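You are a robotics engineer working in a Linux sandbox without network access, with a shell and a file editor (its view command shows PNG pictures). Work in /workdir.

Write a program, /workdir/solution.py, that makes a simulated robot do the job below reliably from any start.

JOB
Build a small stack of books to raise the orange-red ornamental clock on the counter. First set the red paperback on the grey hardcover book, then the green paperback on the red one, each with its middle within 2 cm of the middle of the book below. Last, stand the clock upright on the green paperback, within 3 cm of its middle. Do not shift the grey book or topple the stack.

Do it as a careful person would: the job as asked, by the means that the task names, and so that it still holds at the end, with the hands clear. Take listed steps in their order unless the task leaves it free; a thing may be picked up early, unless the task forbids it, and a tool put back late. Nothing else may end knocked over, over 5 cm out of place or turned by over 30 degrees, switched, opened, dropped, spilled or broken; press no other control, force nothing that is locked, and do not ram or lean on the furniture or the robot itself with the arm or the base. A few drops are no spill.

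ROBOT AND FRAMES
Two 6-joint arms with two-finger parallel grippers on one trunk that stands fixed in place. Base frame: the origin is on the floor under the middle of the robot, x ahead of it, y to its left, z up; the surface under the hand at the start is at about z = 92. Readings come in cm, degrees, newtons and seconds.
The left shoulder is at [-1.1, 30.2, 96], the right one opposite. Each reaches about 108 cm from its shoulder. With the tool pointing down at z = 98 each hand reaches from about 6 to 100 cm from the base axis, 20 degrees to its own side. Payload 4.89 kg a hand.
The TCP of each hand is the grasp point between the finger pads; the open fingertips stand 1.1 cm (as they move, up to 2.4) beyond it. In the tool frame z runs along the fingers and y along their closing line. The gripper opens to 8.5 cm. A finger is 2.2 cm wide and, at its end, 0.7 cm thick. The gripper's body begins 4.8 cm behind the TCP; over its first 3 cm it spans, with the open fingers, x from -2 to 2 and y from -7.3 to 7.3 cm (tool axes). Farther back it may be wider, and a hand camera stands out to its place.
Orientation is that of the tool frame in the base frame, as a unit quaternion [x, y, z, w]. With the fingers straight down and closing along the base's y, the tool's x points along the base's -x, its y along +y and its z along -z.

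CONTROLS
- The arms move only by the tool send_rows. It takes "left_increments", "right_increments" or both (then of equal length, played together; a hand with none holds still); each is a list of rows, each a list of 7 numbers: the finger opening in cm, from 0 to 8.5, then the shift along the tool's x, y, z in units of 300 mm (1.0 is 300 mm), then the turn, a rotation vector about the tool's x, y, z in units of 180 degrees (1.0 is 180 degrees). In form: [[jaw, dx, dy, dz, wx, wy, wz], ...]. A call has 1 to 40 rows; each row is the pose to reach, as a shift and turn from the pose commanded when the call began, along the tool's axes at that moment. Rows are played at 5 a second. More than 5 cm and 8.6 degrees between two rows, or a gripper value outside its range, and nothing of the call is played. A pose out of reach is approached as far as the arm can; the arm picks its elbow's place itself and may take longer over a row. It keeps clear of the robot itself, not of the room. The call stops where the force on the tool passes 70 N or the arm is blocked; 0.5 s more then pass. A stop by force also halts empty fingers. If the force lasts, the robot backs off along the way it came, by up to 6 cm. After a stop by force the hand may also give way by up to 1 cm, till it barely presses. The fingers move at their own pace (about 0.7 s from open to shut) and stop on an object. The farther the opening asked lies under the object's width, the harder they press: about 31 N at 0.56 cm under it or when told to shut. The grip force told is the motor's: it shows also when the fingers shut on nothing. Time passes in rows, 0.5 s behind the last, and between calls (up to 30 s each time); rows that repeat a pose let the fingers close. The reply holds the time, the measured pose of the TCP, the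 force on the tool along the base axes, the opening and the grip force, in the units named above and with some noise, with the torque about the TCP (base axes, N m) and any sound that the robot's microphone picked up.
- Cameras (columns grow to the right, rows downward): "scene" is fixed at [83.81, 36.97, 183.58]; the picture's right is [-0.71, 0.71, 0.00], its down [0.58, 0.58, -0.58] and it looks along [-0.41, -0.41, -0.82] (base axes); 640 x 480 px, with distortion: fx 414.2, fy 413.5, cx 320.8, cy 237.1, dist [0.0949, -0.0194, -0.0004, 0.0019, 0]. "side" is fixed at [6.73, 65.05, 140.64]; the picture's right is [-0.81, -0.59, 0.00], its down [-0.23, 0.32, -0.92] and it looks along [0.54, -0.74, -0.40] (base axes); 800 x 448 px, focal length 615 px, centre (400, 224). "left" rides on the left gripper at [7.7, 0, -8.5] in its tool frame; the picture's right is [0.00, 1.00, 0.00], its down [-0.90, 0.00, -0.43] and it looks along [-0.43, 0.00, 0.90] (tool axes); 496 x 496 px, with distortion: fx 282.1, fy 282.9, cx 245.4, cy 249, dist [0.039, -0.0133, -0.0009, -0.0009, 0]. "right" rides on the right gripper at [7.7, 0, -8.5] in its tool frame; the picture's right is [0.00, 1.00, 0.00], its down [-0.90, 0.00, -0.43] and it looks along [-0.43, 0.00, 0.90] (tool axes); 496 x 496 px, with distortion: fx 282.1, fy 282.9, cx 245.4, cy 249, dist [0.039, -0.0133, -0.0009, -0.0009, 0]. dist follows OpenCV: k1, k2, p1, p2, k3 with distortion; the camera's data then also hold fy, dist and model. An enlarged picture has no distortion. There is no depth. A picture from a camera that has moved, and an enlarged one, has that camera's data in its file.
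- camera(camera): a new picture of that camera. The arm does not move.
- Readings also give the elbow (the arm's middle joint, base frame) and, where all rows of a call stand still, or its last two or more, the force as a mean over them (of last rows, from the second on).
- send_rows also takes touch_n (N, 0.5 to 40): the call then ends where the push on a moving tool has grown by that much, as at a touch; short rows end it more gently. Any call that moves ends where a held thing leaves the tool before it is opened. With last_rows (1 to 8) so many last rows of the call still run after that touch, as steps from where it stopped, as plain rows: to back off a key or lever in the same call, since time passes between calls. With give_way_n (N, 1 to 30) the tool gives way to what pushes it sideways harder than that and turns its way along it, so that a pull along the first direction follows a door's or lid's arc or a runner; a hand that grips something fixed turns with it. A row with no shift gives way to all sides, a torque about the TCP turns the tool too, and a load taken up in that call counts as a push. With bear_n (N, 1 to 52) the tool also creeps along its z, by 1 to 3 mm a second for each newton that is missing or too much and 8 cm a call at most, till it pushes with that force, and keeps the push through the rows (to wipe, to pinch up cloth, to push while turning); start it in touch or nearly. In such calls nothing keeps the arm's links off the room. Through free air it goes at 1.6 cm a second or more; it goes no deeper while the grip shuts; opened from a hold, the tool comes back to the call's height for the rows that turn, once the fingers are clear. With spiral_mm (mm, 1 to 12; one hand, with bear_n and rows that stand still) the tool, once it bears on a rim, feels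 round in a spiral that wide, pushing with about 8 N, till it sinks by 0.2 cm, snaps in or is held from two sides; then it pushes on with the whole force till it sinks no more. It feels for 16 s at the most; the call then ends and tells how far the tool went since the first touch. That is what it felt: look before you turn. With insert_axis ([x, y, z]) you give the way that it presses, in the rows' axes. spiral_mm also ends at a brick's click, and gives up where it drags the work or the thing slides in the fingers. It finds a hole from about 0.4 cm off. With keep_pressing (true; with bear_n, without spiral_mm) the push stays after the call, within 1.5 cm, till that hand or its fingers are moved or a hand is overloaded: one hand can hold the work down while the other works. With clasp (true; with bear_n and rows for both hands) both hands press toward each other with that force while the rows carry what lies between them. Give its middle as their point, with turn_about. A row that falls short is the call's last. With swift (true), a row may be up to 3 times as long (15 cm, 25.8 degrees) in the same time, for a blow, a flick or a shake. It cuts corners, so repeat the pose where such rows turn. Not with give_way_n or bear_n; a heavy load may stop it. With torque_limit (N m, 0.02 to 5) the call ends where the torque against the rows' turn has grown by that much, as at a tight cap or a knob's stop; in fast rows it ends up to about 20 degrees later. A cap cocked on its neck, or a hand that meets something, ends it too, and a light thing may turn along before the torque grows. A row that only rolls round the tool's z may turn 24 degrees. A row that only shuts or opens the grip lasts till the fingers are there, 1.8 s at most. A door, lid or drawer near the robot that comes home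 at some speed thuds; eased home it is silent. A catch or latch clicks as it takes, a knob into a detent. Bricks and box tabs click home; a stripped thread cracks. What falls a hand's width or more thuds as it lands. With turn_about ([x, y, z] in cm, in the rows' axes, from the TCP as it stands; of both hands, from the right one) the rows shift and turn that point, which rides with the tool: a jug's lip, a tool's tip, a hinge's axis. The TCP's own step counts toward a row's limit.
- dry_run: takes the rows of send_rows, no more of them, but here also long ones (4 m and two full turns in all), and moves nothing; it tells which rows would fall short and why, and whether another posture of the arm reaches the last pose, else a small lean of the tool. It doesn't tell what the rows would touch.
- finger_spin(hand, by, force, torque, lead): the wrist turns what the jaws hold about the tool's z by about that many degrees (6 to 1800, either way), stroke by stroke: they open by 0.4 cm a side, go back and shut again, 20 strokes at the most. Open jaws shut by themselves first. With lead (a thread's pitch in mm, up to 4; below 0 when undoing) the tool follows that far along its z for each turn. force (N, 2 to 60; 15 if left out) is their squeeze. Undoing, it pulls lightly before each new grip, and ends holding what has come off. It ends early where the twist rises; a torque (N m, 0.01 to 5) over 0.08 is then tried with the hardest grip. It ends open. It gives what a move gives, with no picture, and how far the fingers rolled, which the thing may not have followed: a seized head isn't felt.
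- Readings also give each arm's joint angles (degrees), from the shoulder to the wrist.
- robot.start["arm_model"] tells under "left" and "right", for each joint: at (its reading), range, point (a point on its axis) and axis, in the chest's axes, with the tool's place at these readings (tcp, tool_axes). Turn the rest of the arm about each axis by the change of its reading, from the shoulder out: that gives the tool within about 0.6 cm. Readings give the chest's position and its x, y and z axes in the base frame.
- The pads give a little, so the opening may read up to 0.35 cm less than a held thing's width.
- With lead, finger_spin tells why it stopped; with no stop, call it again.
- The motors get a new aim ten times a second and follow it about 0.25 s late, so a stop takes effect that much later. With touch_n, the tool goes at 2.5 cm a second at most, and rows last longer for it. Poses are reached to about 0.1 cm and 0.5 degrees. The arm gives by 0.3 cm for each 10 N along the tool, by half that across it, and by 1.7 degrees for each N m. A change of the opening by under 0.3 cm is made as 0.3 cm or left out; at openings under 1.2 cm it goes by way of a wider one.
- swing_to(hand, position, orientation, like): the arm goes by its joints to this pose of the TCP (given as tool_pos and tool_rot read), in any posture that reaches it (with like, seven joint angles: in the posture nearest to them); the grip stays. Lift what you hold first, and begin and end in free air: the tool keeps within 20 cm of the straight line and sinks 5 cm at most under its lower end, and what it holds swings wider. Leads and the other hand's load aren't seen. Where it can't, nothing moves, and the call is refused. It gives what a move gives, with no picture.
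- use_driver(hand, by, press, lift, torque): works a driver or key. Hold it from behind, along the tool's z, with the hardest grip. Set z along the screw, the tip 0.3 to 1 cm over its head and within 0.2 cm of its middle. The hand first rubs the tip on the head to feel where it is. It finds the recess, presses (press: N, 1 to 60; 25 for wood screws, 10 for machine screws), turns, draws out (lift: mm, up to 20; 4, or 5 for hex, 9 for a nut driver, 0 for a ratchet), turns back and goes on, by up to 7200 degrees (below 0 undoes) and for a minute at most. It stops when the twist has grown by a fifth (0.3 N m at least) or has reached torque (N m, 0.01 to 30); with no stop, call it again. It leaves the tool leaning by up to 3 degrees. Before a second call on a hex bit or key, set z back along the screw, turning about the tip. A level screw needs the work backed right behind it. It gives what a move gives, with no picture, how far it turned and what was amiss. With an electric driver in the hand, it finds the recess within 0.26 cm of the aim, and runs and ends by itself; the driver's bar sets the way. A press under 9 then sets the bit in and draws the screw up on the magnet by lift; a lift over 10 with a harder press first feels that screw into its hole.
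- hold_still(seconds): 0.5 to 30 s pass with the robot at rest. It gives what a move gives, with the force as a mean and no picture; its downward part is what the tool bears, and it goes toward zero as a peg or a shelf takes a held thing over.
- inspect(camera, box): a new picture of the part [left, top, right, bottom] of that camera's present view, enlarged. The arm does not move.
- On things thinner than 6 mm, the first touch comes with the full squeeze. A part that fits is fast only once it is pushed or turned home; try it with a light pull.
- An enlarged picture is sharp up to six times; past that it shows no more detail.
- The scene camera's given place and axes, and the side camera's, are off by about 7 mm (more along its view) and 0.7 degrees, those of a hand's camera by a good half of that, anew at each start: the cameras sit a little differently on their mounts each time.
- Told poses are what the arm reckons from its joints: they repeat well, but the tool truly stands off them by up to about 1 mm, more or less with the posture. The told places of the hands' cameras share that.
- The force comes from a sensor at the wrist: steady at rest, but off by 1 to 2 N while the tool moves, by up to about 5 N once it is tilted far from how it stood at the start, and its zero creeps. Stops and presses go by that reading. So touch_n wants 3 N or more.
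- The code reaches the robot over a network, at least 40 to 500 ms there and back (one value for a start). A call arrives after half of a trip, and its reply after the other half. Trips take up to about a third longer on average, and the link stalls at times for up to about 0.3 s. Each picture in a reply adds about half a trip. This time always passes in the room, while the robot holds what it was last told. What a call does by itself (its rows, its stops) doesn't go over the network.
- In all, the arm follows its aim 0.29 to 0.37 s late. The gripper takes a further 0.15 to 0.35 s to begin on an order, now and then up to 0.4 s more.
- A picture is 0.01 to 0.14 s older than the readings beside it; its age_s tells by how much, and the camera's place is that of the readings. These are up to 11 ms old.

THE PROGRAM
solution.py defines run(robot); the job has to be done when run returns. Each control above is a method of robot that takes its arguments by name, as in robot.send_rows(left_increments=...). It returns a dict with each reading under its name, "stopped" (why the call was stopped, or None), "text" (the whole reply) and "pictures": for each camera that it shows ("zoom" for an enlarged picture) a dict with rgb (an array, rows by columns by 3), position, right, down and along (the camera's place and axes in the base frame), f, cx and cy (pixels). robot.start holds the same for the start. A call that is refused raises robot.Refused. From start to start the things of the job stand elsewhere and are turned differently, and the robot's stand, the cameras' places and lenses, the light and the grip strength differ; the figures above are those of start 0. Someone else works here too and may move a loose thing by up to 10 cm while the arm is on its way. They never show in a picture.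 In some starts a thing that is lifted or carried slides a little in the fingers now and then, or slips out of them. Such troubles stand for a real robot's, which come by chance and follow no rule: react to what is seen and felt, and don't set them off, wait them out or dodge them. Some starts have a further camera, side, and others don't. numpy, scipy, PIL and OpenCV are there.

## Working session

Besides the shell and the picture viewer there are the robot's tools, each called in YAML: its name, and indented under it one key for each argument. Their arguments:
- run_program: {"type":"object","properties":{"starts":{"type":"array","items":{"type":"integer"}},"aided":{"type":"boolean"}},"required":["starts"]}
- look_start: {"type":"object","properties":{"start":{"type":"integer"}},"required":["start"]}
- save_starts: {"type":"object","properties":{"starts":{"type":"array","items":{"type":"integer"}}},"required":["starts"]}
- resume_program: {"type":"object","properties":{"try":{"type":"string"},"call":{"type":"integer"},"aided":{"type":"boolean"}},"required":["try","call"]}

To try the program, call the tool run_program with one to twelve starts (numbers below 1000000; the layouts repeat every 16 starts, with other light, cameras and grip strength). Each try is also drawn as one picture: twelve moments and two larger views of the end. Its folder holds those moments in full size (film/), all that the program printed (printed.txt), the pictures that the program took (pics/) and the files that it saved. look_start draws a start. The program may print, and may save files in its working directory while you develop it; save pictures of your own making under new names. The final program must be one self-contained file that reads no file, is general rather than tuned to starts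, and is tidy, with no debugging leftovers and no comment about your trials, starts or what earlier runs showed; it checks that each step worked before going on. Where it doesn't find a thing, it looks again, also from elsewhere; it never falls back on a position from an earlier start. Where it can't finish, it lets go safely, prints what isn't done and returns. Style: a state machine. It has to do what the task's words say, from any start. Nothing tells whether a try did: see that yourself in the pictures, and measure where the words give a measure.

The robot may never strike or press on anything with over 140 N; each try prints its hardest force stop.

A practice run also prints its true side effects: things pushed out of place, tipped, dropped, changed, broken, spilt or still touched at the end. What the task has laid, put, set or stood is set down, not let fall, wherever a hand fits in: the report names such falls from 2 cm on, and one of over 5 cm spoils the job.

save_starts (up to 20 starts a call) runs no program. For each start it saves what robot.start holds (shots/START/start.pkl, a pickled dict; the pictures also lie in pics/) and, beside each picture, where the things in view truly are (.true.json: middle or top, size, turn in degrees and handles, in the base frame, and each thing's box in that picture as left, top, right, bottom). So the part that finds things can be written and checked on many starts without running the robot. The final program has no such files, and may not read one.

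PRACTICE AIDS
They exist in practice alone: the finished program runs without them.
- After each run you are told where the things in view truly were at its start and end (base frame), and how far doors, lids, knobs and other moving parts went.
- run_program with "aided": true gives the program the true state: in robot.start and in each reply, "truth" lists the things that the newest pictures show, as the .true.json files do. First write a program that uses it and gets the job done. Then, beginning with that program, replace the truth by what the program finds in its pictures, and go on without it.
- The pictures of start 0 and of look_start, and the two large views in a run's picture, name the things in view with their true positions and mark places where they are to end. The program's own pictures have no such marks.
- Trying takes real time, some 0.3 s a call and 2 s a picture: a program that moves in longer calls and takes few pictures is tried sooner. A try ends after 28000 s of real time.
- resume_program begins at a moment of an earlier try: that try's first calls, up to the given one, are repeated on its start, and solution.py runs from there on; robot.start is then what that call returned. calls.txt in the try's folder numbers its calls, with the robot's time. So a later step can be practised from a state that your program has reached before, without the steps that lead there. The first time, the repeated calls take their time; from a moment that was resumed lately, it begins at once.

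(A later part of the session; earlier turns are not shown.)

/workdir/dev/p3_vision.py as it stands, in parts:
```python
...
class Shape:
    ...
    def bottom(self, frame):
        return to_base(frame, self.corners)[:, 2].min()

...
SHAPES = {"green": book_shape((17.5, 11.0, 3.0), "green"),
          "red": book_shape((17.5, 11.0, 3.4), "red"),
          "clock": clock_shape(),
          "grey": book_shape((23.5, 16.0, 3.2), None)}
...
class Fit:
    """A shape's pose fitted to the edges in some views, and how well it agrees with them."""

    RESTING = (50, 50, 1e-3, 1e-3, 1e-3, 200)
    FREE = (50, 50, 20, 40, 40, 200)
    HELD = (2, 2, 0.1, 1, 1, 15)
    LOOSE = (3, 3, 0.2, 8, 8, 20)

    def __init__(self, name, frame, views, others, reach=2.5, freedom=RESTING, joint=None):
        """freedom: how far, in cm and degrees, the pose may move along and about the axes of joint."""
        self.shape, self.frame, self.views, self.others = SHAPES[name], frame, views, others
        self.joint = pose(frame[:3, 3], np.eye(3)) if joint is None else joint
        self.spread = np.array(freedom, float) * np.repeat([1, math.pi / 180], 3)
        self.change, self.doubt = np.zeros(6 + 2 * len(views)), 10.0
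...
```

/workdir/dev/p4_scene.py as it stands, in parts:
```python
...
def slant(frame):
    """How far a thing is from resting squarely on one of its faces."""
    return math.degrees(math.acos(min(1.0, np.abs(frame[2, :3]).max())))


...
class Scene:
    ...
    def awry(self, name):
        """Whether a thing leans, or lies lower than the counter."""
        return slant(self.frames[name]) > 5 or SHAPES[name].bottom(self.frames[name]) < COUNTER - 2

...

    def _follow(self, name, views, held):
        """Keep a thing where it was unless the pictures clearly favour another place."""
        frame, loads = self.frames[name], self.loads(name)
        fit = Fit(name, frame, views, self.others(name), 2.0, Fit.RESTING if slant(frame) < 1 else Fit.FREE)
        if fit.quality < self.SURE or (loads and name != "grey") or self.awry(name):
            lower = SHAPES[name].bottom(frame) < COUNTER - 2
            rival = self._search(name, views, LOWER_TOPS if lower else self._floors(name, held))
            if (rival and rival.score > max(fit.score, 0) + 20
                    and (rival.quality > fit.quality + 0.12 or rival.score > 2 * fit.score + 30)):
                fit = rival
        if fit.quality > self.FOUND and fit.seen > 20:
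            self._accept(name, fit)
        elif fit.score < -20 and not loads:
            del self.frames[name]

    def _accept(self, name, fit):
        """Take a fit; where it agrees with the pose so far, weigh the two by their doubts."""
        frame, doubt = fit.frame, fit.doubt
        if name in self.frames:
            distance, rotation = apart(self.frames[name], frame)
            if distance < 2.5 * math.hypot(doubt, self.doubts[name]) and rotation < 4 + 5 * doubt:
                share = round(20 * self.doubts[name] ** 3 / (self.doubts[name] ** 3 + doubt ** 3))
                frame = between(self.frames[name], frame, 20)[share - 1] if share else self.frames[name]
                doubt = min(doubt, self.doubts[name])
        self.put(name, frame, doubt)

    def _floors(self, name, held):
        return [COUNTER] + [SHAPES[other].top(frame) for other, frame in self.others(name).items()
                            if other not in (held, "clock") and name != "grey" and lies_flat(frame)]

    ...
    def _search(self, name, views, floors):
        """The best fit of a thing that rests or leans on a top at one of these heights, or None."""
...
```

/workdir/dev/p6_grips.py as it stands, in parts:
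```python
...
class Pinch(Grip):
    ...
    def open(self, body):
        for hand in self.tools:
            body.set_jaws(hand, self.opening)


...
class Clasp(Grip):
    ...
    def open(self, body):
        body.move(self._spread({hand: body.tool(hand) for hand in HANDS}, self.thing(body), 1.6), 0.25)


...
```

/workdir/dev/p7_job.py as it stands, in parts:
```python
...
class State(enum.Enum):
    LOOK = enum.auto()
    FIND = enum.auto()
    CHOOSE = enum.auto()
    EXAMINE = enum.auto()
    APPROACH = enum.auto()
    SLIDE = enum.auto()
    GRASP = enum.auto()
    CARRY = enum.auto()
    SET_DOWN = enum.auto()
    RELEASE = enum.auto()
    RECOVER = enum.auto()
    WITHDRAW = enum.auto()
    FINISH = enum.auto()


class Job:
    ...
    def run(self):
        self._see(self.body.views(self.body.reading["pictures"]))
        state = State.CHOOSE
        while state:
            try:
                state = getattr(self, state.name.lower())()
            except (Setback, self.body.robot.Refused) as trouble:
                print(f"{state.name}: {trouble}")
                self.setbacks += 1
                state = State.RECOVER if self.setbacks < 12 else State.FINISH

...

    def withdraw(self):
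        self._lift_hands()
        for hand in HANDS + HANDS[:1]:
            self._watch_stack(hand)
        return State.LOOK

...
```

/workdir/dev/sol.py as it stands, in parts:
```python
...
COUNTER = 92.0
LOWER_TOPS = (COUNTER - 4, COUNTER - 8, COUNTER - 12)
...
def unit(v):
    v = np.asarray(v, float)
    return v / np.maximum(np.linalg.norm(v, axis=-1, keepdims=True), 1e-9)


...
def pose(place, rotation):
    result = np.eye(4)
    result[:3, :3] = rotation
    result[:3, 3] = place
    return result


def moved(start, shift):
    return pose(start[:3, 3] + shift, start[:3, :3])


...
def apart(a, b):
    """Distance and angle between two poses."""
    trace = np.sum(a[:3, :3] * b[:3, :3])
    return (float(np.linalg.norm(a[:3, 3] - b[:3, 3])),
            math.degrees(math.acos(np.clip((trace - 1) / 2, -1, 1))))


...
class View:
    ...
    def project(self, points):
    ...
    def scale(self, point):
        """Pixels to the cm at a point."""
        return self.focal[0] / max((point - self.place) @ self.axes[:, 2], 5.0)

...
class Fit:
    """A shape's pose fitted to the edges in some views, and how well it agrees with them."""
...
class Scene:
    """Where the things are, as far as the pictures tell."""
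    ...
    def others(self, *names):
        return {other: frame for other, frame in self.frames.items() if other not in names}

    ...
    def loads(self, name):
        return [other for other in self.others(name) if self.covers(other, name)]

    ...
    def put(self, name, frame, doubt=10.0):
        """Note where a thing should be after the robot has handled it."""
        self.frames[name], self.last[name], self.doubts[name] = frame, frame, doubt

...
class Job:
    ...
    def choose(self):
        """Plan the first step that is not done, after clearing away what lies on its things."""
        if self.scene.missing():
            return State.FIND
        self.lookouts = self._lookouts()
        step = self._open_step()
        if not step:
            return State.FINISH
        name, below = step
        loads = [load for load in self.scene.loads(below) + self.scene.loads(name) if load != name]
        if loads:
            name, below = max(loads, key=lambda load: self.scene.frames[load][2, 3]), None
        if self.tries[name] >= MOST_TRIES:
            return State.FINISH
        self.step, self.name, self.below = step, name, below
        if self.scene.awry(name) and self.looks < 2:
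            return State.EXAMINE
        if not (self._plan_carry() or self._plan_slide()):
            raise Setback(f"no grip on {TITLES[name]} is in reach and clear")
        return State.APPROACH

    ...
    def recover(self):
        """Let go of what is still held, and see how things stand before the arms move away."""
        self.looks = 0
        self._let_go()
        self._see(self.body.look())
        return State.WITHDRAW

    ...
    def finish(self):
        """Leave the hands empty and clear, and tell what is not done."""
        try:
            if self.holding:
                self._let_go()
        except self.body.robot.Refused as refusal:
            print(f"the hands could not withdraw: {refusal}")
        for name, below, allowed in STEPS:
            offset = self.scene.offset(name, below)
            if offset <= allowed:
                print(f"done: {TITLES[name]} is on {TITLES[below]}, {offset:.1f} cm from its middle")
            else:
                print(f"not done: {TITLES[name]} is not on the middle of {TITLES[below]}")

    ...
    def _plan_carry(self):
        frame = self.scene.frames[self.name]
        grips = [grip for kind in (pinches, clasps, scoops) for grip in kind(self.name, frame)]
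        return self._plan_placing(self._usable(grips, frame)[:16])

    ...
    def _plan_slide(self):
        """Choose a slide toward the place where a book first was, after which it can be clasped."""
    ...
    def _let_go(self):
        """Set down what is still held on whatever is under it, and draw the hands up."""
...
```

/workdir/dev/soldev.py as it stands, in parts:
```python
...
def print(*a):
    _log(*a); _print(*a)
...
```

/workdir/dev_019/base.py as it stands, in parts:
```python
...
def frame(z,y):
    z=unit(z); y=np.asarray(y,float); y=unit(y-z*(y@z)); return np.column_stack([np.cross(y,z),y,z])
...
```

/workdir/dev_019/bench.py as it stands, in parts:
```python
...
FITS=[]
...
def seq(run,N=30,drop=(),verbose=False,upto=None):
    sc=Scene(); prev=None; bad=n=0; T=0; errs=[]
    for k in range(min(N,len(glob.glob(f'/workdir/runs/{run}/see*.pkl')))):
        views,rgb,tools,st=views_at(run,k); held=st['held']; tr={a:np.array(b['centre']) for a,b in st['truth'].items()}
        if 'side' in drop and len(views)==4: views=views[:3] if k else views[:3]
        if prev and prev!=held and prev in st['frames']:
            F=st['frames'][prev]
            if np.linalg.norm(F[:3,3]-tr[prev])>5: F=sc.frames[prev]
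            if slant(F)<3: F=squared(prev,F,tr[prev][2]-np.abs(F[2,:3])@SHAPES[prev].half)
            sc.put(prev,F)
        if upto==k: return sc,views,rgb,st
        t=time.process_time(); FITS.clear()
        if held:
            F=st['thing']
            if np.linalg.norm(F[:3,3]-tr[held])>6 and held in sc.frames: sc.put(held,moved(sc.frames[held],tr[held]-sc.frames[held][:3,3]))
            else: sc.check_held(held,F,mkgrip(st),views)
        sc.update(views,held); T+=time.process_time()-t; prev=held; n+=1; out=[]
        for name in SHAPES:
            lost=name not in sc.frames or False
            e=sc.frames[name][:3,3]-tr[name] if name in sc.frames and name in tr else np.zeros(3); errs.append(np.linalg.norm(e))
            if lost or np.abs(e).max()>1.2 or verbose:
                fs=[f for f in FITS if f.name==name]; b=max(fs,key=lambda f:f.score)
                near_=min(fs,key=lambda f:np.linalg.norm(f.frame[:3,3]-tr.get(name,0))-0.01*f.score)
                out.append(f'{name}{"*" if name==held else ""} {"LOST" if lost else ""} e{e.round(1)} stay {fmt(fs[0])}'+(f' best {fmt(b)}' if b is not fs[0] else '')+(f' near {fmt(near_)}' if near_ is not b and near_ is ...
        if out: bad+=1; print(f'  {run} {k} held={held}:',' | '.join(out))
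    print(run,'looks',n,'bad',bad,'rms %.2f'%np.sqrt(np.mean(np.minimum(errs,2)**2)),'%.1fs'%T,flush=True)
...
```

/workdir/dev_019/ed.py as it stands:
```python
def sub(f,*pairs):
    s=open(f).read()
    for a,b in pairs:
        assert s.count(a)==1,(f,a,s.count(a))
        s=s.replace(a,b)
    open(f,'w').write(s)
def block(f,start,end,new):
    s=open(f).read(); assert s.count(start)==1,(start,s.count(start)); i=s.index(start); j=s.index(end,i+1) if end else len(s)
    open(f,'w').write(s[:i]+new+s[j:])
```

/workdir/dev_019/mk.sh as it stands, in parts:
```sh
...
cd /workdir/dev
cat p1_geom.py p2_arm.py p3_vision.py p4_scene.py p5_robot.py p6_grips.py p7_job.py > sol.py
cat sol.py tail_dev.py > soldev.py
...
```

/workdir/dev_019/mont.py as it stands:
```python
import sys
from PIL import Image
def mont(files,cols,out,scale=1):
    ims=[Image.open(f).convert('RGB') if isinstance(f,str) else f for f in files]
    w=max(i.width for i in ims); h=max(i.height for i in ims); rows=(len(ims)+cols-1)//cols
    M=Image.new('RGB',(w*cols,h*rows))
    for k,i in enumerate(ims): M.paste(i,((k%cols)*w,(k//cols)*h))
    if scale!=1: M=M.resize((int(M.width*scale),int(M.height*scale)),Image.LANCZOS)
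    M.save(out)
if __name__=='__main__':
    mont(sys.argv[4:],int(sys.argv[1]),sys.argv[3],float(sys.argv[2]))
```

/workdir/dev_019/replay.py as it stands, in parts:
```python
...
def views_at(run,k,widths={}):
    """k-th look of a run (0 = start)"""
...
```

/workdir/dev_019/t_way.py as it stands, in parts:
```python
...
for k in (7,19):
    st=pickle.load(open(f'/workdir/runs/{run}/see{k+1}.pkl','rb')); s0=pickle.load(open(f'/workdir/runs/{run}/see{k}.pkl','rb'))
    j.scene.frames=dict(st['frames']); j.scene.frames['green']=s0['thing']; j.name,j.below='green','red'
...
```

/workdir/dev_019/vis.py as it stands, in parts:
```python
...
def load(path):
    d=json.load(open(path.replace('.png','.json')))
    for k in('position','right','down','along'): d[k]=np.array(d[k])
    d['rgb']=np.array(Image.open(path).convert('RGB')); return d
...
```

```bash
cd /workdir/dev; cat > t_grey.py <<'EOF'
from bench import *
def one(run):
    out=[]
    n=len(glob.glob(f'/workdir/runs/{run}/see*.pkl'))
    for k in range(min(n-1,26)):
        views,rgb,tools,st=views_at(run,k); nx=pickle.load(open(f'/workdir/runs/{run}/see{k+1}.pkl','rb'))
        if NOSIDE: views=[v for v in views if v.size[0]!=800]
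        if 'grey' not in nx['frames']: continue
        sc=Scene(); sc.frames=dict(nx['frames']); tr=np.array(st['truth']['grey']['centre'])
        for name in sc.frames:
            if name in st['truth'] and name!='grey': sc.frames[name]=moved(sc.frames[name],st['truth'][name]['centre']-sc.frames[name][:3,3])
        F=moved(sc.frames['grey'],tr-sc.frames['grey'][:3,3]); sc.put('grey',F); FITS.clear()
        Fit('grey',F,views,sc.others('grey'),2.0)
        for x,y in itertools.product((0,3,-3),repeat=2): Fit('grey',F@pose([x,y,0],np.eye(3)),views,sc.others('grey'),1.6)
        good=[f for f in FITS if np.linalg.norm(f.frame[:3,3]-tr)<1.3]; bad=[f for f in FITS if np.linalg.norm(f.frame[:3,3]-tr)>1.8]
        g=max(good,key=lambda f:f.score,default=None); b=max(bad,key=lambda f:f.score,default=None)
        out.append(('L' if sc.loads('grey') else '')+(f'{g.score-b.score:.0f}' if g and b else '+' if g else 'X'))
    print(run,' '.join(out),flush=True)
NOSIDE=sys.argv[1]=='noside'
for r in sys.argv[2:]: one(r)
EOF
R1="019_start12 019_start13 019_start16 019_start18 019_start19 019_start20 019_start23 019_start24"; R2="019_start25 019_start26 027_start6 031_start22 031_start38 031_start54 031_start70"
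(python3 t_grey.py side $R1 $R2 > /tmp/g1.txt 2>&1 &) ; python3 t_grey.py noside $R1 $R2 > /tmp/g2.txt 2>&1; sleep 45; cat /tmp/g1.txt; echo; cat /tmp/g2.txt
```

```text
019_start12 237 110 135 L137 L135 L93 L96 L43 L43 L88 L38 L102 L88 L123 L119 L145 L170 L140 L162 L192
019_start13 121 127 L126 L91 L-6 L14 L-20 L66 L39 L182 L46 L135 L110 L92
019_start16 158 90 137 L148 L91 L94 L81 L87 L47 L160 L81 L159 L112 L129
019_start18 235 74 L65 L54 L67 L36 L38 L54 L68 L41 L34 L51 L64
019_start19 133 53 99 L142 L67 L80 L42 L38 L20 L110 L49 L81 L64 L82
019_start20 111 80 L69 L64 L53 L121 L32 L67 L80 L101 L56 L48 L80 L82
019_start23 164 113 95 L139 L74 L112 L24 L50 L50 L112 L91 L51 L68
019_start24 105 39 48 L18 L16 L54 L31 L6 L21 L69 L49 L98 L99 L92
019_start25 126 128 74 L43 L31 L69 L-7 L11 L13 L106 L26 L33 L29 L108 L51 L-75 LX L85 L-5 LX L10 L80 L82 L60 L88 L65
019_start26 198 71 108 L75 L46 L103 L64 L-6 L3 L95 L55 L75 L74 L81
027_start6 95 74 1 65 90 82 L25 L69 L36 L-1 L100 L36 L32 L32 L43 L55 L108 L67 L29
031_start22 17 9 7 2 -3 2 L33 L37 L41 L-19 L13 L-13 L51 L49 L4 L9 L93 L33 L93 L52 L74
031_start38 39 28 33 31 29 16 L13 L-1 L52 L45 L0 L24 L-53 L1 LX L6 L1 L13 L51 L82
031_start54 97 82 62 59 94 92 L36 L50 L82 L48 L7 L104 L96 L57 L-15 L44 L88 L23 L141 L75 L80
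031_start70 54 73 25 21 11 19 L48 L81 L89 L-14 L38 L53 L63 L63 L47 L88 L72

019_start12 144 53 81 L51 L65 L96 L58 L34 L-33 L85 L13 L63 L37 L65 L87 L91 L62 L95 L54 L46
019_start13 98 81 L72 L32 L24 L65 L1 L2 L-4 L70 L29 L100 L72 L77
019_start16 131 36 64 L137 L74 L93 L13 L66 L27 L108 L66 L107 L66 L81
019_start18 160 52 L40 L63 L86 L9 L26 L19 L26 L31 L25 L33 L54
019_start19 108 28 32 L100 L48 L110 L29 L27 L11 L84 L40 L55 L65 L53
019_start20 168 28 L49 L41 L38 L76 L8 L11 LX L78 L56 L18 L34 L38
019_start23 144 43 64 L51 L72 L83 L21 L40 L10 L98 L46 L64 L78
019_start24 105 28 86 L49 L35 L42 L10 L3 L-0 L57 L23 L65 L67 L55
019_start25 82 80 60 L61 L23 L37 L12 L-8 L3 L77 L-4 L-9 L-11 L38 L1 L6 L0 L56 L13 L-3 L5 L61 L25 L47 L32 L35
019_start26 139 72 119 L73 L26 L120 L7 LX L-4 L67 L24 L28 L62 L63
027_start6 63 72 34 18 20 27 L35 L43 L31 L20 L49 L6 LX L24 L66 L18 L110 L60 L52
031_start22 39 43 -4 2 8 3 L31 L35 L14 L37 L30 L29 L87 L26 L1 L6 L70 L36 L82 L52 L55
031_start38 25 31 39 30 39 42 L22 L1 L48 L35 L-10 L21 L5 LX LX L12 L9 L-0 L20 L29
031_start54 92 49 59 19 26 29 L33 L43 L98 L19 L7 L21 L69 L-1 L-3 L0 L73 L35 L77 L60 L46
031_start70 48 63 53 20 9 17 L30 L80 L101 L-4 L32 L44 L65 L63 L41 L71 L70
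```

```bash
cd /workdir/dev; cp -r /workdir/dev /workdir/dev_031 2>/dev/null; python3 - <<'EOF'
from ed import *
block('p4_scene.py', '    def _follow(self, name, views, held):', '    def _accept(self, name, fit):', '''    def _follow(self, name, views, held):
        """Keep a thing where it was unless the pictures clearly favour another place.

        A book without a tint shows too faintly for that; while it is bare, its best fit counts.
        """
        frame, loads, others = self.frames[name], self.loads(name), self.others(name)
        fit = Fit(name, frame, views, others, 2.0, Fit.RESTING if slant(frame) < 1 else Fit.FREE)
        jumped = self.doubts[name] < 1.2 < apart(fit.frame, frame)[0]
        if jumped:
            fit = Fit(name, frame, views, others, 2.0, Fit.STILL)
        faint = not SHAPES[name].tint
        if jumped or fit.quality < self.SURE or bool(loads) != faint or self.awry(name):
            lower = SHAPES[name].bottom(frame) < COUNTER - 2
            rival = self._search(name, views, LOWER_TOPS if lower else self._floors(name, held))
            lead, gain = (12, 0.01) if faint and not loads else (20, 0.12)
            if (rival and rival.score > max(fit.score, 0) + lead
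                    and (rival.quality > fit.quality + gain or rival.score > 2 * fit.score + 30)):
                fit, jumped = rival, False
                if apart(rival.frame, frame)[0] > 1.5:
                    self.doubts[name] = 10.0
        if fit.quality > self.FOUND and fit.seen > 20:
            if not jumped:
                self._accept(name, fit)
        elif fit.score < -20 and not loads:
            del self.frames[name]

''')
sub('p3_vision.py', ("    FREE = (50, 50, 20, 40, 40, 200)\n", "    STILL = (0.3, 0.3, 1e-3, 1e-3, 1e-3, 2)\n    FREE = (50, 50, 20, 40, 40, 200)\n"))
s=open('p7_job.py').read().replace('WITHDRAW','SURVEY')
open('p7_job.py','w').write(s)
sub('p7_job.py', ("""    def withdraw(self):
""", """    def survey(self):
        \"\"\"Draw the hands back to where their cameras see the stack from both sides.\"\"\"
"""), ("        state = State.CHOOSE\n", "        state = State.SURVEY\n"))
EOF
./mk.sh; R1="019_start12 019_start13 019_start16 019_start18 019_start19 019_start20 019_start23 019_start24"; R2="019_start25 019_start26 027_start6 031_start22 031_start38 031_start54 031_start70"
(python3 bench.py 26 $R1 > /tmp/b1.txt 2>&1 &) ; python3 bench.py 26 $R2 > /tmp/b2.txt 2>&1; sleep 20; cut -c1-220 /tmp/b1.txt /tmp/b2.txt
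```

```text
019_start12 looks 21 bad 0 rms 0.30 74.6s
019_start13 looks 15 bad 0 rms 0.43 39.8s
019_start16 looks 15 bad 0 rms 0.29 37.8s
019_start18 looks 14 bad 0 rms 0.57 54.6s
019_start19 looks 15 bad 0 rms 0.34 36.4s
019_start20 looks 15 bad 0 rms 0.39 36.7s
019_start23 looks 14 bad 0 rms 0.41 38.2s
019_start24 looks 15 bad 0 rms 0.38 43.0s
  019_start25 7 held=green: red  e[ 4.5 -0.7 -0. ] stay (46.7 4.6 96.9) s0 q0.86/61 sc51 d2.4 best (46.7 4.6 96.9) s0 q0.86/61 sc51 d2.4 near (46.7 4.6 96.9) s0 q0.86/61 sc51 d2.4
  019_start25 8 held=green: red  e[ 1.9 -1.8 -0. ] stay (51.9 5.1 96.9) s0 q0.36/8 sc1 d25.0 best (46.8 4.6 96.9) s0 q0.83/33 sc29 d3.2 near (45.7 6.7 96.9) s0 q0.62/70 sc22 d3.0
019_start25 looks 26 bad 2 rms 0.47 63.1s
019_start26 looks 15 bad 0 rms 0.47 42.3s
  027_start6 6 held=red: red*  e[-0.8 -0.8 -1.4] stay (48.1 -4.2 105.2) s35 q0.62/101 sc29 d1.2 best (47.8 -4.7 103.8) s42 q0.84/143 sc103 d0.8 near (48.2 -4.1 105.0) s30 q0.75/104 sc59 d1.0
027_start6 looks 20 bad 1 rms 0.80 58.2s
031_start22 looks 22 bad 0 rms 0.52 97.4s
  031_start38 0 held=None: red  e[ 5.6 -0.7  0.2] stay (74.4 -43.9 97.5) s0 q0.37/191 sc-47 d5.5 best (67.8 -105.0 86.6) s18 q0.70/167 sc73 d3.1 near (64.4 -103.2 85.7) s0 q0.30/151 sc-58 d12.2 | grey  e[ 0.3  1.4 -0. ] 
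  031_start38 1 held=None: grey  e[ 0.3  1.4 -0. ] stay (49.0 -2.6 93.6) s0 q0.70/311 sc133 d1.0 best (49.0 -2.6 93.6) s0 q0.71/311 sc138 d1.0 near (49.0 -4.4 93.6) s0 q0.69/316 sc127 d1.2
  031_start38 2 held=None: grey  e[ 0.3  1.4 -0. ] stay (49.0 -2.6 93.6) s0 q0.72/307 sc138 d1.0 near (49.0 -4.2 93.6) s0 q0.66/310 sc106 d1.2
031_start38 looks 21 bad 3 rms 0.49 59.5s
  031_start54 0 held=None: red  e[ 3.2  0.9 -0.5] stay (75.8 -40.5 100.7) s0 q0.44/210 sc-23 d4.5 best (65.4 -103.4 85.9) s37 q0.70/182 sc77 d2.8 near (63.8 -103.3 85.3) s37 q0.64/193 sc61 d3.0
  031_start54 6 held=red: red*  e[0.4 1.2 0.8] stay (52.1 -4.5 105.2) s35 q0.50/182 sc3 d2.3 best (48.4 -5.3 104.2) s35 q0.83/134 sc95 d1.6
031_start54 looks 22 bad 2 rms 0.54 56.5s
  031_start70 0 held=None: red  e[-1.  -0.3  1.6] stay (75.4 -41.5 100.7) s0 q0.52/131 sc9 d4.2 best (61.2 -104.6 88.0) s19 q0.76/167 sc93 d3.5
031_start70 looks 18 bad 1 rms 0.53 42.1s
```

```bash
cd /workdir/dev; python3 - <<'EOF'
from ed import *
sub('p7_job.py', ("""        if not (self._plan_carry() or self._plan_slide()):
""", """        if not (self._plan_carry() or self._plan_slide()):
            self.tries[name] += 2
"""), ("""            if self.holding:
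                self._let_go()
        except""", """            self._let_go()
        except"""))
EOF
./mk.sh; python3 - <<'EOF'
import glob,json,numpy as np,sys
sys.path.insert(0,'/workdir/dev')
import vis
from PIL import Image
from sol import *
from replay import *
best=[]
for run in ('019_start16','019_start19','019_start24','031_start70','019_start13'):
    n=len(glob.glob(f'/workdir/runs/{run}/see*.pkl'))
    views,rgb,tools,st=views_at(run,n-1); F=st['frames']['clock']
    for v,im in zip(views,rgb):
        if v.error[0]<0.5:
            c=v.project(F[:3,3]); R=v.scale(F[:3,3])*12
            d=unit(v.place-F[:3,3])@F[:3,:3]
            best.append((d,Image.fromarray(im).crop((c[0]-R,c[1]-R,c[0]+R,c[1]+R)).resize((400,400),Image.BICUBIC)))
import mont
mont.mont([b[1] for b in best[:8]],4,'/tmp/m.png')
EOF
grep -h 'left the' ../runs/0*/printed.txt | sort | uniq -c; grep -l 'left the' ../runs/0*/printed.txt
```

```text
      1 CARRY: the clock left the grip
      1 CARRY: the red paperback left the grip
      1 SET_DOWN: the green paperback left the grip
      1 stopped in row 2 (right hand): the held thing left the tool; the commanded pose is now the measured one
../runs/018_start13/printed.txt
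../runs/018_start18/printed.txt
../runs/019_start12/printed.txt
../runs/029_start22/printed.txt
```

View /tmp/m.png

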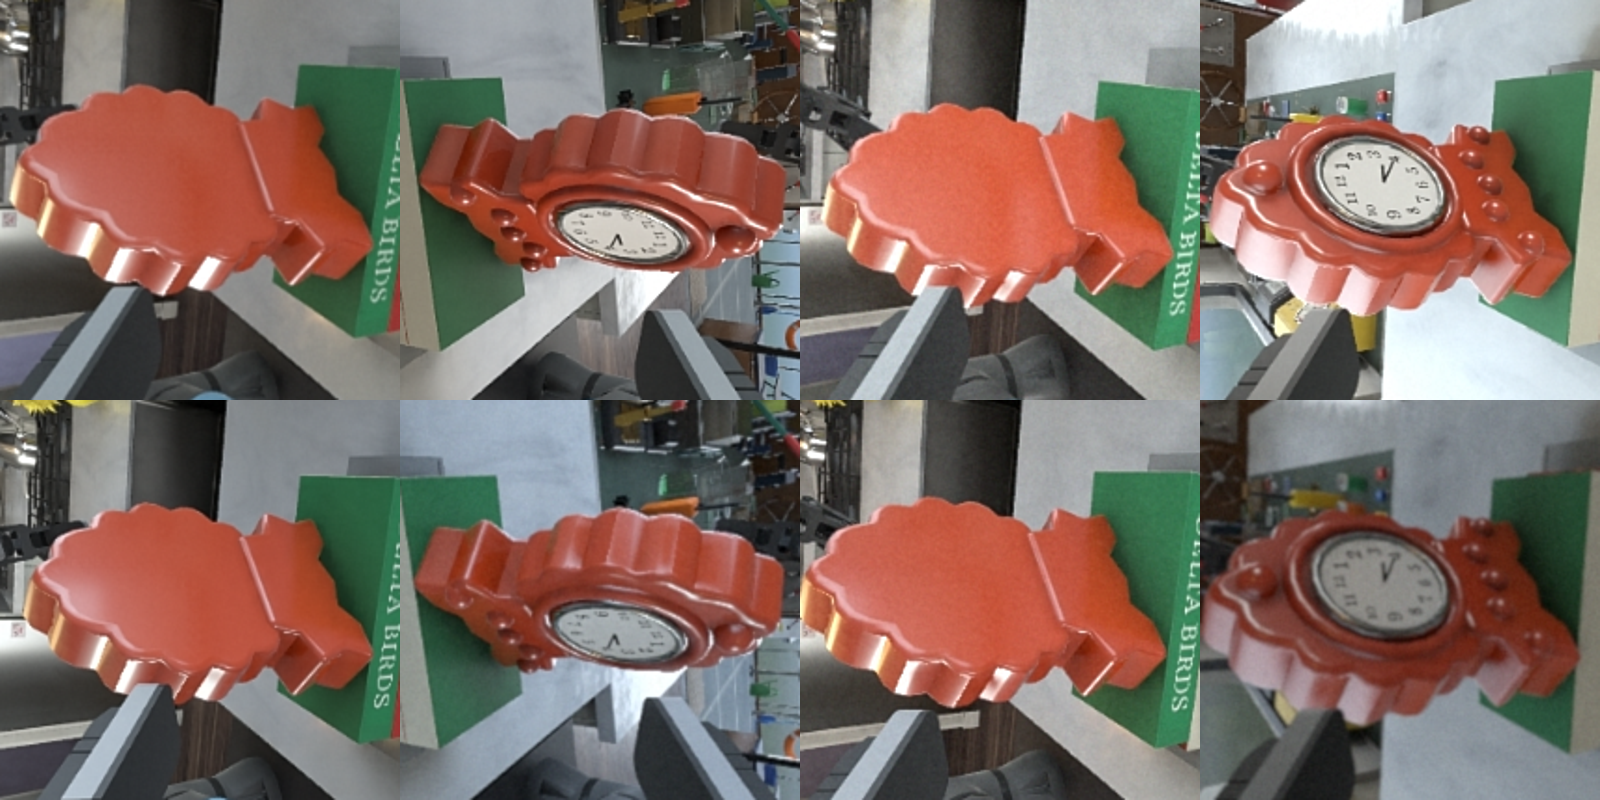

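run_program:
  starts: [32,33,34,35,36,37,39,40,41,42,43,44]
  aided: true

```text
start 32: the program ran to its end; ended at 323 s after 179 calls; force stops 0; side effects: none; picture: runs/032_start32/film.png
truly, at the start (base frame, cm): paperback middle [54.1, -36.5, 100.7], turned 0.0 degrees; book middle [48.8, 1.0, 93.6], turned -180.0 degrees; paperback middle [58.7, 23.0, 93.5], turned 178.0 degrees; ceramic clock middle [73.0, -18.9, 101.3], turned -108.0 degrees
truly, at the end (base frame, cm): paperback middle [49.0, 1.1, 96.9], turned 147.0 degrees; book middle [48.8, 1.0, 93.6], turned -100.0 degrees; paperback middle [48.9, 1.1, 100.1], turned -25.0 degrees; ceramic clock middle [48.5, 1.2, 110.9], turned -133.0 degrees; wash temperature dial middle [25.6, -17.1, 81.9], turned to -60.0 degrees (shut -60.0, open 60.0); detergent drawer middle [31.6, 12.6, 78.8], slid to 0.0 (shut 0.0, open 15.0)
truly, parts that move: detergent drawer slides from 0 (shut) to 150 (open) mm: 0 at the start, 0 to 0 on the way, 0 at the end; wash temperature dial turns from -60 (shut) to 60 (open) degrees: -60 at the start, -60 to -60 on the way, -60 at the end; tester plus contact arm turns from 0 (shut) to 100 (open) degrees: 100 at the start, 100 to 100 on the way, 100 at the end; washer power button slides from 0 (shut) to 3 (open) mm: -0 at the start, -0 to -0 on the way, -0 at the end; washer delay button slides from 0 (shut) to 3 (open) mm: -0 at the start, -0 to -0 on the way, -0 at the end; washer extra rinse button slides from 0 (shut) to 3 (open) mm: -0 at the start, -0 to -0 on the way, -0 at the end; galley faucet lever turns from 0 (shut) to 45 (open) degrees: 0 at the start, 0 to 0 on the way, 0 at the end; galley light switch turns from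 -6 (shut) to 6 (open) degrees: 6 at the start, 6 to 6 on the way, 6 at the end
done: the red paperback is on the grey hardcover, 0.3 cm from its middle
done: the green paperback is on the red paperback, 0.3 cm from its middle
done: the clock is on the green paperback, 0.5 cm from its middle

start 33: the program ran to its end; ended at 425 s after 182 calls; force stops 0; side effects: none; picture: runs/032_start33/film.png
truly, at the start (base frame, cm): paperback middle [48.5, -34.2, 100.7], turned 0.0 degrees; book middle [48.8, -4.0, 93.6], turned -180.0 degrees; paperback middle [58.7, 18.0, 93.5], turned 178.0 degrees; ceramic clock middle [79.5, -21.6, 101.3], turned -108.0 degrees
truly, at the end (base frame, cm): paperback middle [48.8, -4.3, 96.9], turned -76.0 degrees; book middle [48.7, -4.0, 93.6], turned 102.0 degrees; paperback middle [49.1, -4.7, 100.1], turned 103.0 degrees; ceramic clock middle [49.3, -5.2, 110.9], turned -132.0 degrees; detergent drawer middle [31.6, 7.6, 78.8], slid to 0.0 (shut 0.0, open 15.0); wash temperature dial middle [25.6, -22.1, 81.9], turned to -60.0 degrees (shut -60.0, open 60.0)
truly, parts that move: detergent drawer slides from 0 (shut) to 150 (open) mm: 0 at the start, 0 to 0 on the way, 0 at the end; wash temperature dial turns from -60 (shut) to 60 (open) degrees: -60 at the start, -60 to -60 on the way, -60 at the end; wash program dial turns from 0 (shut) to 260 (open) degrees: 0 at the start, 0 to 0 on the way, 0 at the end; washer start button slides from 0 (shut) to 3 (open) mm: -0 at the start, -0 to -0 on the way, -0 at the end; washer power button slides from 0 (shut) to 3 (open) mm: -0 at the start, -0 to -0 on the way, -0 at the end; washer delay button slides from 0 (shut) to 3 (open) mm: -0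 at the start, -0 to -0 on the way, -0 at the end; washer extra rinse button slides from 0 (shut) to 3 (open) mm: -0 at the start, -0 to -0 on the way, -0 at the end; galley faucet lever turns from 0 (shut) to 45 (open) degrees: 0 at the start, 0 to 0 on the way, 0 at the end
done: the red paperback is on the grey hardcover, 0.7 cm from its middle
done: the green paperback is on the red paperback, 0.5 cm from its middle
done: the clock is on the green paperback, 0.9 cm from its middle

start 34: the program ran to its end; ended at 196 s after 95 calls; force stops 0; side effects: none; picture: runs/032_start34/film.png
truly, at the start (base frame, cm): paperback middle [56.2, -29.5, 100.7], turned 0.0 degrees; book middle [48.8, -4.0, 93.6], turned -180.0 degrees; paperback middle [58.7, 18.0, 93.5], turned 178.0 degrees; ceramic clock middle [65.1, -24.6, 101.3], turned -108.0 degrees
truly, at the end (base frame, cm): paperback middle [49.4, -4.6, 96.9], turned 87.0 degrees; book middle [48.8, -4.0, 93.6], turned 141.0 degrees; paperback middle [49.5, -4.1, 100.1], turned -93.0 degrees; ceramic clock middle [49.4, -4.1, 110.9], turned -131.0 degrees; wash temperature dial middle [25.6, -22.1, 81.9], turned to -60.0 degrees (shut -60.0, open 60.0); detergent drawer middle [31.6, 7.6, 78.8], slid to 0.0 (shut 0.0, open 15.0)
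truly, parts that move: detergent drawer slides from 0 (shut) to 150 (open) mm: 0 at the start, 0 to 0 on the way, 0 at the end; wash temperature dial turns from -60 (shut) to 60 (open) degrees: -60 at the start, -60 to -60 on the way, -60 at the end; wash program dial turns from 0 (shut) to 260 (open) degrees: 0 at the start, 0 to 0 on the way, 0 at the end; washer start button slides from 0 (shut) to 3 (open) mm: -0 at the start, -0 to -0 on the way, -0 at the end; washer power button slides from 0 (shut) to 3 (open) mm: -0 at the start, -0 to -0 on the way, -0 at the end; washer soak button slides from 0 (shut) to 3 (open) mm: -0 at the start, -0 to -0 on the way, -0 at the end; washer extra rinse button slides from 0 (shut) to 3 (open) mm: -0 at the start, -0 to -0 on the way, -0 at the end; washer delay button slides from 0 (shut) to 3 (open) mm: -0 at the start, -0 to -0 on the way, -0 at the end
done: the red paperback is on the grey hardcover, 0.8 cm from its middle
done: the green paperback is on the red paperback, 0.2 cm from its middle
done: the clock is on the green paperback, 0.6 cm from its middle

start 35: the program ran to its end; ended at 200 s after 105 calls; force stops 0; side effects: none; picture: runs/032_start35/film.png
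truly, at the start (base frame, cm): paperback middle [55.6, -37.9, 100.7], turned 0.0 degrees; book middle [48.8, -4.0, 93.6], turned -180.0 degrees; paperback middle [58.7, 18.0, 93.5], turned 178.0 degrees; ceramic clock middle [86.2, -14.2, 101.3], turned -108.0 degrees
truly, at the end (base frame, cm): paperback middle [49.5, -4.3, 96.9], turned 87.0 degrees; book middle [48.8, -4.0, 93.6], turned 176.0 degrees; paperback middle [49.9, -4.3, 100.1], turned -47.0 degrees; ceramic clock middle [49.3, -3.7, 110.9], turned -131.0 degrees; wash temperature dial middle [25.6, -22.1, 81.9], turned to -60.0 degrees (shut -60.0, open 60.0)
truly, parts that move: detergent drawer slides from 0 (shut) to 150 (open) mm: 0 at the start, 0 to 0 on the way, 0 at the end; wash temperature dial turns from -60 (shut) to 60 (open) degrees: -60 at the start, -60 to -60 on the way, -60 at the end; wash program dial turns from 0 (shut) to 260 (open) degrees: 0 at the start, 0 to 0 on the way, 0 at the end; galley faucet lever turns from 0 (shut) to 45 (open) degrees: 0 at the start, 0 to 0 on the way, 0 at the end; galley light switch turns from -6 (shut) to 6 (open) degrees: 6 at the start, 6 to 6 on the way, 6 at the end
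done: the red paperback is on the grey hardcover, 1.1 cm from its middle
done: the green paperback is on the red paperback, 0.4 cm from its middle
done: the clock is on the green paperback, 1.2 cm from its middle

start 36: the program ran to its end; ended at 190 s after 110 calls; force stops 0; side effects: none; picture: runs/032_start36/film.png
truly, at the start (base frame, cm): paperback middle [44.8, -20.0, 100.7], turned 0.0 degrees; book middle [63.8, 6.0, 93.6], turned -180.0 degrees; paperback middle [73.7, 28.0, 93.5], turned 178.0 degrees; ceramic clock middle [92.2, -30.4, 101.3], turned -108.0 degrees
truly, at the end (base frame, cm): paperback middle [64.7, 5.8, 96.9], turned 125.0 degrees; book middle [63.8, 6.0, 93.6], turned 164.0 degrees; paperback middle [64.5, 5.9, 100.1], turned -84.0 degrees; ceramic clock middle [64.8, 5.9, 110.9], turned -134.0 degrees; detergent drawer middle [46.6, 17.6, 78.8], slid to 0.0 (shut 0.0, open 15.0)
truly, parts that move: detergent drawer slides from 0 (shut) to 150 (open) mm: 0 at the start, 0 to 0 on the way, 0 at the end; wash temperature dial turns from -60 (shut) to 60 (open) degrees: -60 at the start, -60 to -60 on the way, -60 at the end; wash program dial turns from 0 (shut) to 260 (open) degrees: 0 at the start, 0 to 0 on the way, 0 at the end; galley faucet lever turns from 0 (shut) to 45 (open) degrees: 0 at the start, 0 to 0 on the way, 0 at the end; galley light switch turns from -6 (shut) to 6 (open) degrees: 6 at the start, 6 to 6 on the way, 6 at the end; tester plus contact arm turns from 0 (shut) to 100 (open) degrees: 100 at the start, 100 to 100 on the way, 100 at the end
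done: the red paperback is on the grey hardcover, 0.9 cm from its middle
done: the green paperback is on the red paperback, 0.3 cm from its middle
done: the clock is on the green paperback, 0.1 cm from its middle

start 37: the program ran to its end; ended at 344 s after 181 calls; force stops 0; side effects: none; picture: runs/032_start37/film.png
truly, at the start (base frame, cm): paperback middle [41.5, -36.6, 100.7], turned 0.0 degrees; book middle [48.8, 1.0, 93.6], turned -180.0 degrees; paperback middle [58.7, 23.0, 93.5], turned 178.0 degrees; ceramic clock middle [89.5, -26.2, 101.3], turned -108.0 degrees; detergent drawer middle [31.6, 12.6, 78.8], slid to 0.0 (shut 0.0, open 15.0)
truly, at the end (base frame, cm): paperback middle [48.6, 0.3, 96.9], turned -50.0 degrees; book middle [48.8, 1.0, 93.6], turned 98.0 degrees; paperback middle [48.9, 0.1, 100.1], turned 134.0 degrees; ceramic clock middle [49.3, 0.1, 110.9], turned -135.0 degrees; wash temperature dial middle [25.6, -17.1, 81.9], turned to -60.0 degrees (shut -60.0, open 60.0); detergent drawer middle [31.6, 12.6, 78.8], slid to 0.0 (shut 0.0, open 15.0); galley light switch middle [93.3, 9.5, 111.5], turned to 6.0 degrees (shut -6.0, open 6.0)
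truly, parts that move: detergent drawer slides from 0 (shut) to 150 (open) mm: 0 at the start, 0 to 0 on the way, 0 at the end; wash temperature dial turns from -60 (shut) to 60 (open) degrees: -60 at the start, -60 to -60 on the way, -60 at the end; wash program dial turns from 0 (shut) to 260 (open) degrees: 0 at the start, 0 to 0 on the way, 0 at the end; galley light switch turns from -6 (shut) to 6 (open) degrees: 6 at the start, 6 to 6 on the way, 6 at the end; washer delay button slides from 0 (shut) to 3 (open) mm: -0 at the start, -0 to -0 on the way, -0 at the end; washer extra rinse button slides from 0 (shut) to 3 (open) mm: -0 at the start, -0 to -0 on the way, -0 at the end; washer power button slides from 0 (shut) to 3 (open) mm: -0 at the start, -0 to -0 on the way, -0 at the end; washer start button slides from 0 (shut) to 3 (open) mm: -0 at the start, -0 to -0 on the way, -0 at the end
done: the red paperback is on the grey hardcover, 1.0 cm from its middle
done: the green paperback is on the red paperback, 0.2 cm from its middle
done: the clock is on the green paperback, 0.5 cm from its middle

start 39: the program ran to its end; ended at 266 s after 125 calls; force stops 0; side effects: none; picture: runs/032_start39/film.png
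truly, at the start (base frame, cm): paperback middle [37.2, -39.0, 100.7], turned 0.0 degrees; book middle [48.8, -4.0, 93.6], turned -180.0 degrees; paperback middle [58.7, 18.0, 93.5], turned 178.0 degrees; ceramic clock middle [59.2, -28.6, 101.3], turned -108.0 degrees
truly, at the end (base frame, cm): paperback middle [49.4, -4.3, 96.9], turned 121.0 degrees; book middle [48.8, -4.0, 93.6], turned 149.0 degrees; paperback middle [49.1, -4.2, 100.1], turned -65.0 degrees; ceramic clock middle [49.1, -3.9, 110.9], turned -133.0 degrees; detergent drawer middle [31.6, 7.6, 78.8], slid to 0.0 (shut 0.0, open 15.0)
truly, parts that move: detergent drawer slides from 0 (shut) to 150 (open) mm: 0 at the start, 0 to 0 on the way, 0 at the end; wash temperature dial turns from -60 (shut) to 60 (open) degrees: -60 at the start, -60 to -60 on the way, -60 at the end; wash program dial turns from 0 (shut) to 260 (open) degrees: 0 at the start, 0 to 0 on the way, 0 at the end; washer extra rinse button slides from 0 (shut) to 3 (open) mm: -0 at the start, -0 to -0 on the way, -0 at the end; washer soak button slides from 0 (shut) to 3 (open) mm: -0 at the start, -0 to -0 on the way, -0 at the end; galley faucet lever turns from 0 (shut) to 45 (open) degrees: 0 at the start, 0 to 0 on the way, 0 at the end; galley light switch turns from -6 (shut) to 6 (open) degrees: 6 at the start, 6 to 6 on the way, 6 at the end
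GRASP: the fingers met something on their way to the green paperback
done: the red paperback is on the grey hardcover, 0.3 cm from its middle
done: the green paperback is on the red paperback, 0.3 cm from its middle
done: the clock is on the green paperback, 0.4 cm from its middle

start 40: the program ran to its end; ended at 371 s after 206 calls; force stops 0; side effects: none; picture: runs/032_start40/film.png
truly, at the start (base frame, cm): paperback middle [36.8, -40.4, 100.7], turned 0.0 degrees; book middle [48.8, 1.0, 93.6], turned -180.0 degrees; paperback middle [58.7, 23.0, 93.5], turned 178.0 degrees; ceramic clock middle [82.7, -24.2, 101.3], turned -108.0 degrees
truly, at the end (base frame, cm): paperback middle [48.8, 1.3, 96.9], turned -82.0 degrees; book middle [48.7, 1.0, 93.6], turned -100.0 degrees; paperback middle [49.0, 1.2, 100.1], turned 90.0 degrees; ceramic clock middle [48.7, 1.0, 110.9], turned -132.0 degrees; wash temperature dial middle [25.6, -17.1, 81.9], turned to -60.0 degrees (shut -60.0, open 60.0); detergent drawer middle [31.6, 12.6, 78.8], slid to 0.0 (shut 0.0, open 15.0)
truly, parts that move: detergent drawer slides from 0 (shut) to 150 (open) mm: 0 at the start, 0 to 0 on the way, 0 at the end; wash temperature dial turns from -60 (shut) to 60 (open) degrees: -60 at the start, -60 to -60 on the way, -60 at the end; wash program dial turns from 0 (shut) to 260 (open) degrees: 0 at the start, 0 to 0 on the way, 0 at the end; washer start button slides from 0 (shut) to 3 (open) mm: -0 at the start, -0 to -0 on the way, -0 at the end; washer power button slides from 0 (shut) to 3 (open) mm: -0 at the start, -0 to -0 on the way, -0 at the end; washer delay button slides from 0 (shut) to 3 (open) mm: -0 at the start,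 -0 to -0 on the way, -0 at the end; washer extra rinse button slides from 0 (shut) to 3 (open) mm: -0 at the start, -0 to -0 on the way, -0 at the end; washer soak button slides from 0 (shut) to 3 (open) mm: -0 at the start, -0 to -0 on the way, -0 at the end
done: the red paperback is on the grey hardcover, 0.8 cm from its middle
done: the green paperback is on the red paperback, 0.2 cm from its middle
done: the clock is on the green paperback, 0.4 cm from its middle

start 41: the program ran to its end; ended at 232 s after 106 calls; force stops 0; side effects: none; picture: runs/032_start41/film.png
truly, at the start (base frame, cm): paperback middle [45.1, -37.2, 100.7], turned 0.0 degrees; book middle [48.8, 6.0, 93.6], turned -180.0 degrees; paperback middle [58.7, 28.0, 93.5], turned 178.0 degrees; ceramic clock middle [70.9, -27.6, 101.3], turned -108.0 degrees
truly, at the end (base frame, cm): paperback middle [49.2, 5.7, 96.9], turned 91.0 degrees; book middle [48.8, 6.0, 93.6], turned -160.0 degrees; paperback middle [49.3, 5.9, 100.1], turned -87.0 degrees; ceramic clock middle [49.1, 6.4, 110.9], turned -132.0 degrees
truly, parts that move: detergent drawer slides from 0 (shut) to 150 (open) mm: 0 at the start, 0 to 0 on the way, 0 at the end; wash temperature dial turns from -60 (shut) to 60 (open) degrees: -60 at the start, -60 to -60 on the way, -60 at the end; tester plus contact arm turns from 0 (shut) to 100 (open) degrees: 100 at the start, 100 to 100 on the way, 100 at the end; galley faucet lever turns from 0 (shut) to 45 (open) degrees: 0 at the start, 0 to 0 on the way, 0 at the end; galley light switch turns from -6 (shut) to 6 (open) degrees: 6 at the start, 6 to 6 on the way, 6 at the end
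done: the red paperback is on the grey hardcover, 0.7 cm from its middle
done: the green paperback is on the red paperback, 0.2 cm from its middle
done: the clock is on the green paperback, 0.8 cm from its middle

start 42: the program ran to its end; ended at 242 s after 127 calls; force stops 0; side effects: none; picture: runs/032_start42/film.png
truly, at the start (base frame, cm): paperback middle [56.5, -34.1, 100.7], turned 0.0 degrees; book middle [48.8, 1.0, 93.6], turned -180.0 degrees; paperback middle [58.7, 23.0, 93.5], turned 178.0 degrees; ceramic clock middle [76.6, -37.7, 101.3], turned -108.0 degrees
truly, at the end (base frame, cm): paperback middle [48.9, 1.0, 96.9], turned 90.0 degrees; book middle [48.8, 1.0, 93.6], turned -103.0 degrees; paperback middle [49.0, 1.3, 100.1], turned -89.0 degrees; ceramic clock middle [48.9, 1.7, 110.9], turned -133.0 degrees; wash temperature dial middle [25.6, -17.1, 81.9], turned to -60.0 degrees (shut -60.0, open 60.0); detergent drawer middle [31.6, 12.6, 78.8], slid to 0.0 (shut 0.0, open 15.0)
truly, parts that move: detergent drawer slides from 0 (shut) to 150 (open) mm: 0 at the start, 0 to 0 on the way, 0 at the end; wash temperature dial turns from -60 (shut) to 60 (open) degrees: -60 at the start, -60 to -60 on the way, -60 at the end; wash program dial turns from 0 (shut) to 260 (open) degrees: 0 at the start, 0 to 0 on the way, 0 at the end; washer power button slides from 0 (shut) to 3 (open) mm: -0 at the start, -0 to -0 on the way, -0 at the end; washer delay button slides from 0 (shut) to 3 (open) mm: -0 at the start, -0 to -0 on the way, -0 at the end; washer start button slides from 0 (shut) to 3 (open) mm: -0 at the start, -0 to -0 on the way, -0 at the end; galley faucet lever turns from 0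 (shut) to 45 (open) degrees: 0 at the start, 0 to 0 on the way, 0 at the end; galley light switch turns from -6 (shut) to 6 (open) degrees: 6 at the start, 6 to 6 on the way, 6 at the end
CARRY: carrying the clock was stopped: stopped in row 8 (right hand): the held thing left the tool; the commanded pose is now the measured one
done: the red paperback is on the grey hardcover, 0.4 cm from its middle
done: the green paperback is on the red paperback, 0.1 cm from its middle
done: the clock is on the green paperback, 0.9 cm from its middle

start 43: the program ran to its end; ended at 199 s after 106 calls; force stops 0; side effects: none; picture: runs/032_start43/film.png
truly, at the start (base frame, cm): paperback middle [41.6, -41.2, 100.7], turned 0.0 degrees; book middle [53.8, 1.0, 93.6], turned -180.0 degrees; paperback middle [63.7, 23.0, 93.5], turned 178.0 degrees; ceramic clock middle [73.2, -21.8, 101.3], turned -108.0 degrees
truly, at the end (base frame, cm): paperback middle [53.2, 1.2, 96.9], turned 110.0 degrees; book middle [53.8, 1.0, 93.6], turned -47.0 degrees; paperback middle [52.9, 1.4, 100.1], turned -72.0 degrees; ceramic clock middle [52.8, 1.6, 110.9], turned -132.0 degrees
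truly, parts that move: detergent drawer slides from 0 (shut) to 150 (open) mm: 0 at the start, 0 to 0 on the way, 0 at the end; wash temperature dial turns from -60 (shut) to 60 (open) degrees: -60 at the start, -60 to -60 on the way, -60 at the end; galley faucet lever turns from 0 (shut) to 45 (open) degrees: 0 at the start, 0 to 0 on the way, 0 at the end; galley light switch turns from -6 (shut) to 6 (open) degrees: 6 at the start, 6 to 6 on the way, 6 at the end
done: the red paperback is on the grey hardcover, 0.8 cm from its middle
done: the green paperback is on the red paperback, 0.5 cm from its middle
done: the clock is on the green paperback, 0.2 cm from its middle

start 44: the program ran to its end; ended at 312 s after 127 calls; force stops 0; side effects: none; picture: runs/032_start44/film.png
truly, at the start (base frame, cm): paperback middle [47.0, -34.5, 100.7], turned 0.0 degrees; book middle [48.8, 6.0, 93.6], turned -180.0 degrees; paperback middle [58.7, 28.0, 93.5], turned 178.0 degrees; ceramic clock middle [78.9, -14.2, 101.3], turned -108.0 degrees
truly, at the end (base frame, cm): paperback middle [49.7, 6.0, 96.9], turned -68.0 degrees; book middle [48.8, 6.0, 93.6], turned 171.0 degrees; paperback middle [49.9, 6.0, 100.1], turned 78.0 degrees; ceramic clock middle [49.6, 5.9, 110.9], turned -131.0 degrees; detergent drawer middle [31.6, 17.6, 78.8], slid to 0.0 (shut 0.0, open 15.0); wash temperature dial middle [25.6, -12.1, 81.9], turned to -60.0 degrees (shut -60.0, open 60.0)
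truly, parts that move: detergent drawer slides from 0 (shut) to 150 (open) mm: 0 at the start, 0 to 0 on the way, 0 at the end; wash temperature dial turns from -60 (shut) to 60 (open) degrees: -60 at the start, -60 to -60 on the way, -60 at the end; wash program dial turns from 0 (shut) to 260 (open) degrees: 0 at the start, 0 to 0 on the way, 0 at the end; washer start button slides from 0 (shut) to 3 (open) mm: -0 at the start, -0 to -0 on the way, -0 at the end; washer power button slides from 0 (shut) to 3 (open) mm: -0 at the start, -0 to -0 on the way, -0 at the end; tester plus contact arm turns from 0 (shut) to 100 (open) degrees: 100 at the start, 100 to 100 on the way, 100 at the end; washer delay button slides from 0 (shut) to 3 (open) mm: -0 at the start, -0 to -0 on the way, -0 at the end; washer extra rinse button slides from 0 (shut) to 3 (open) mm: -0 at the start, -0 to -0 on the way, -0 at the end
GRASP: the fingers met something on their way to the green paperback
done: the red paperback is on the grey hardcover, 0.9 cm from its middle
done: the green paperback is on the red paperback, 0.1 cm from its middle
done: the clock is on the green paperback, 0.3 cm from its middle
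```

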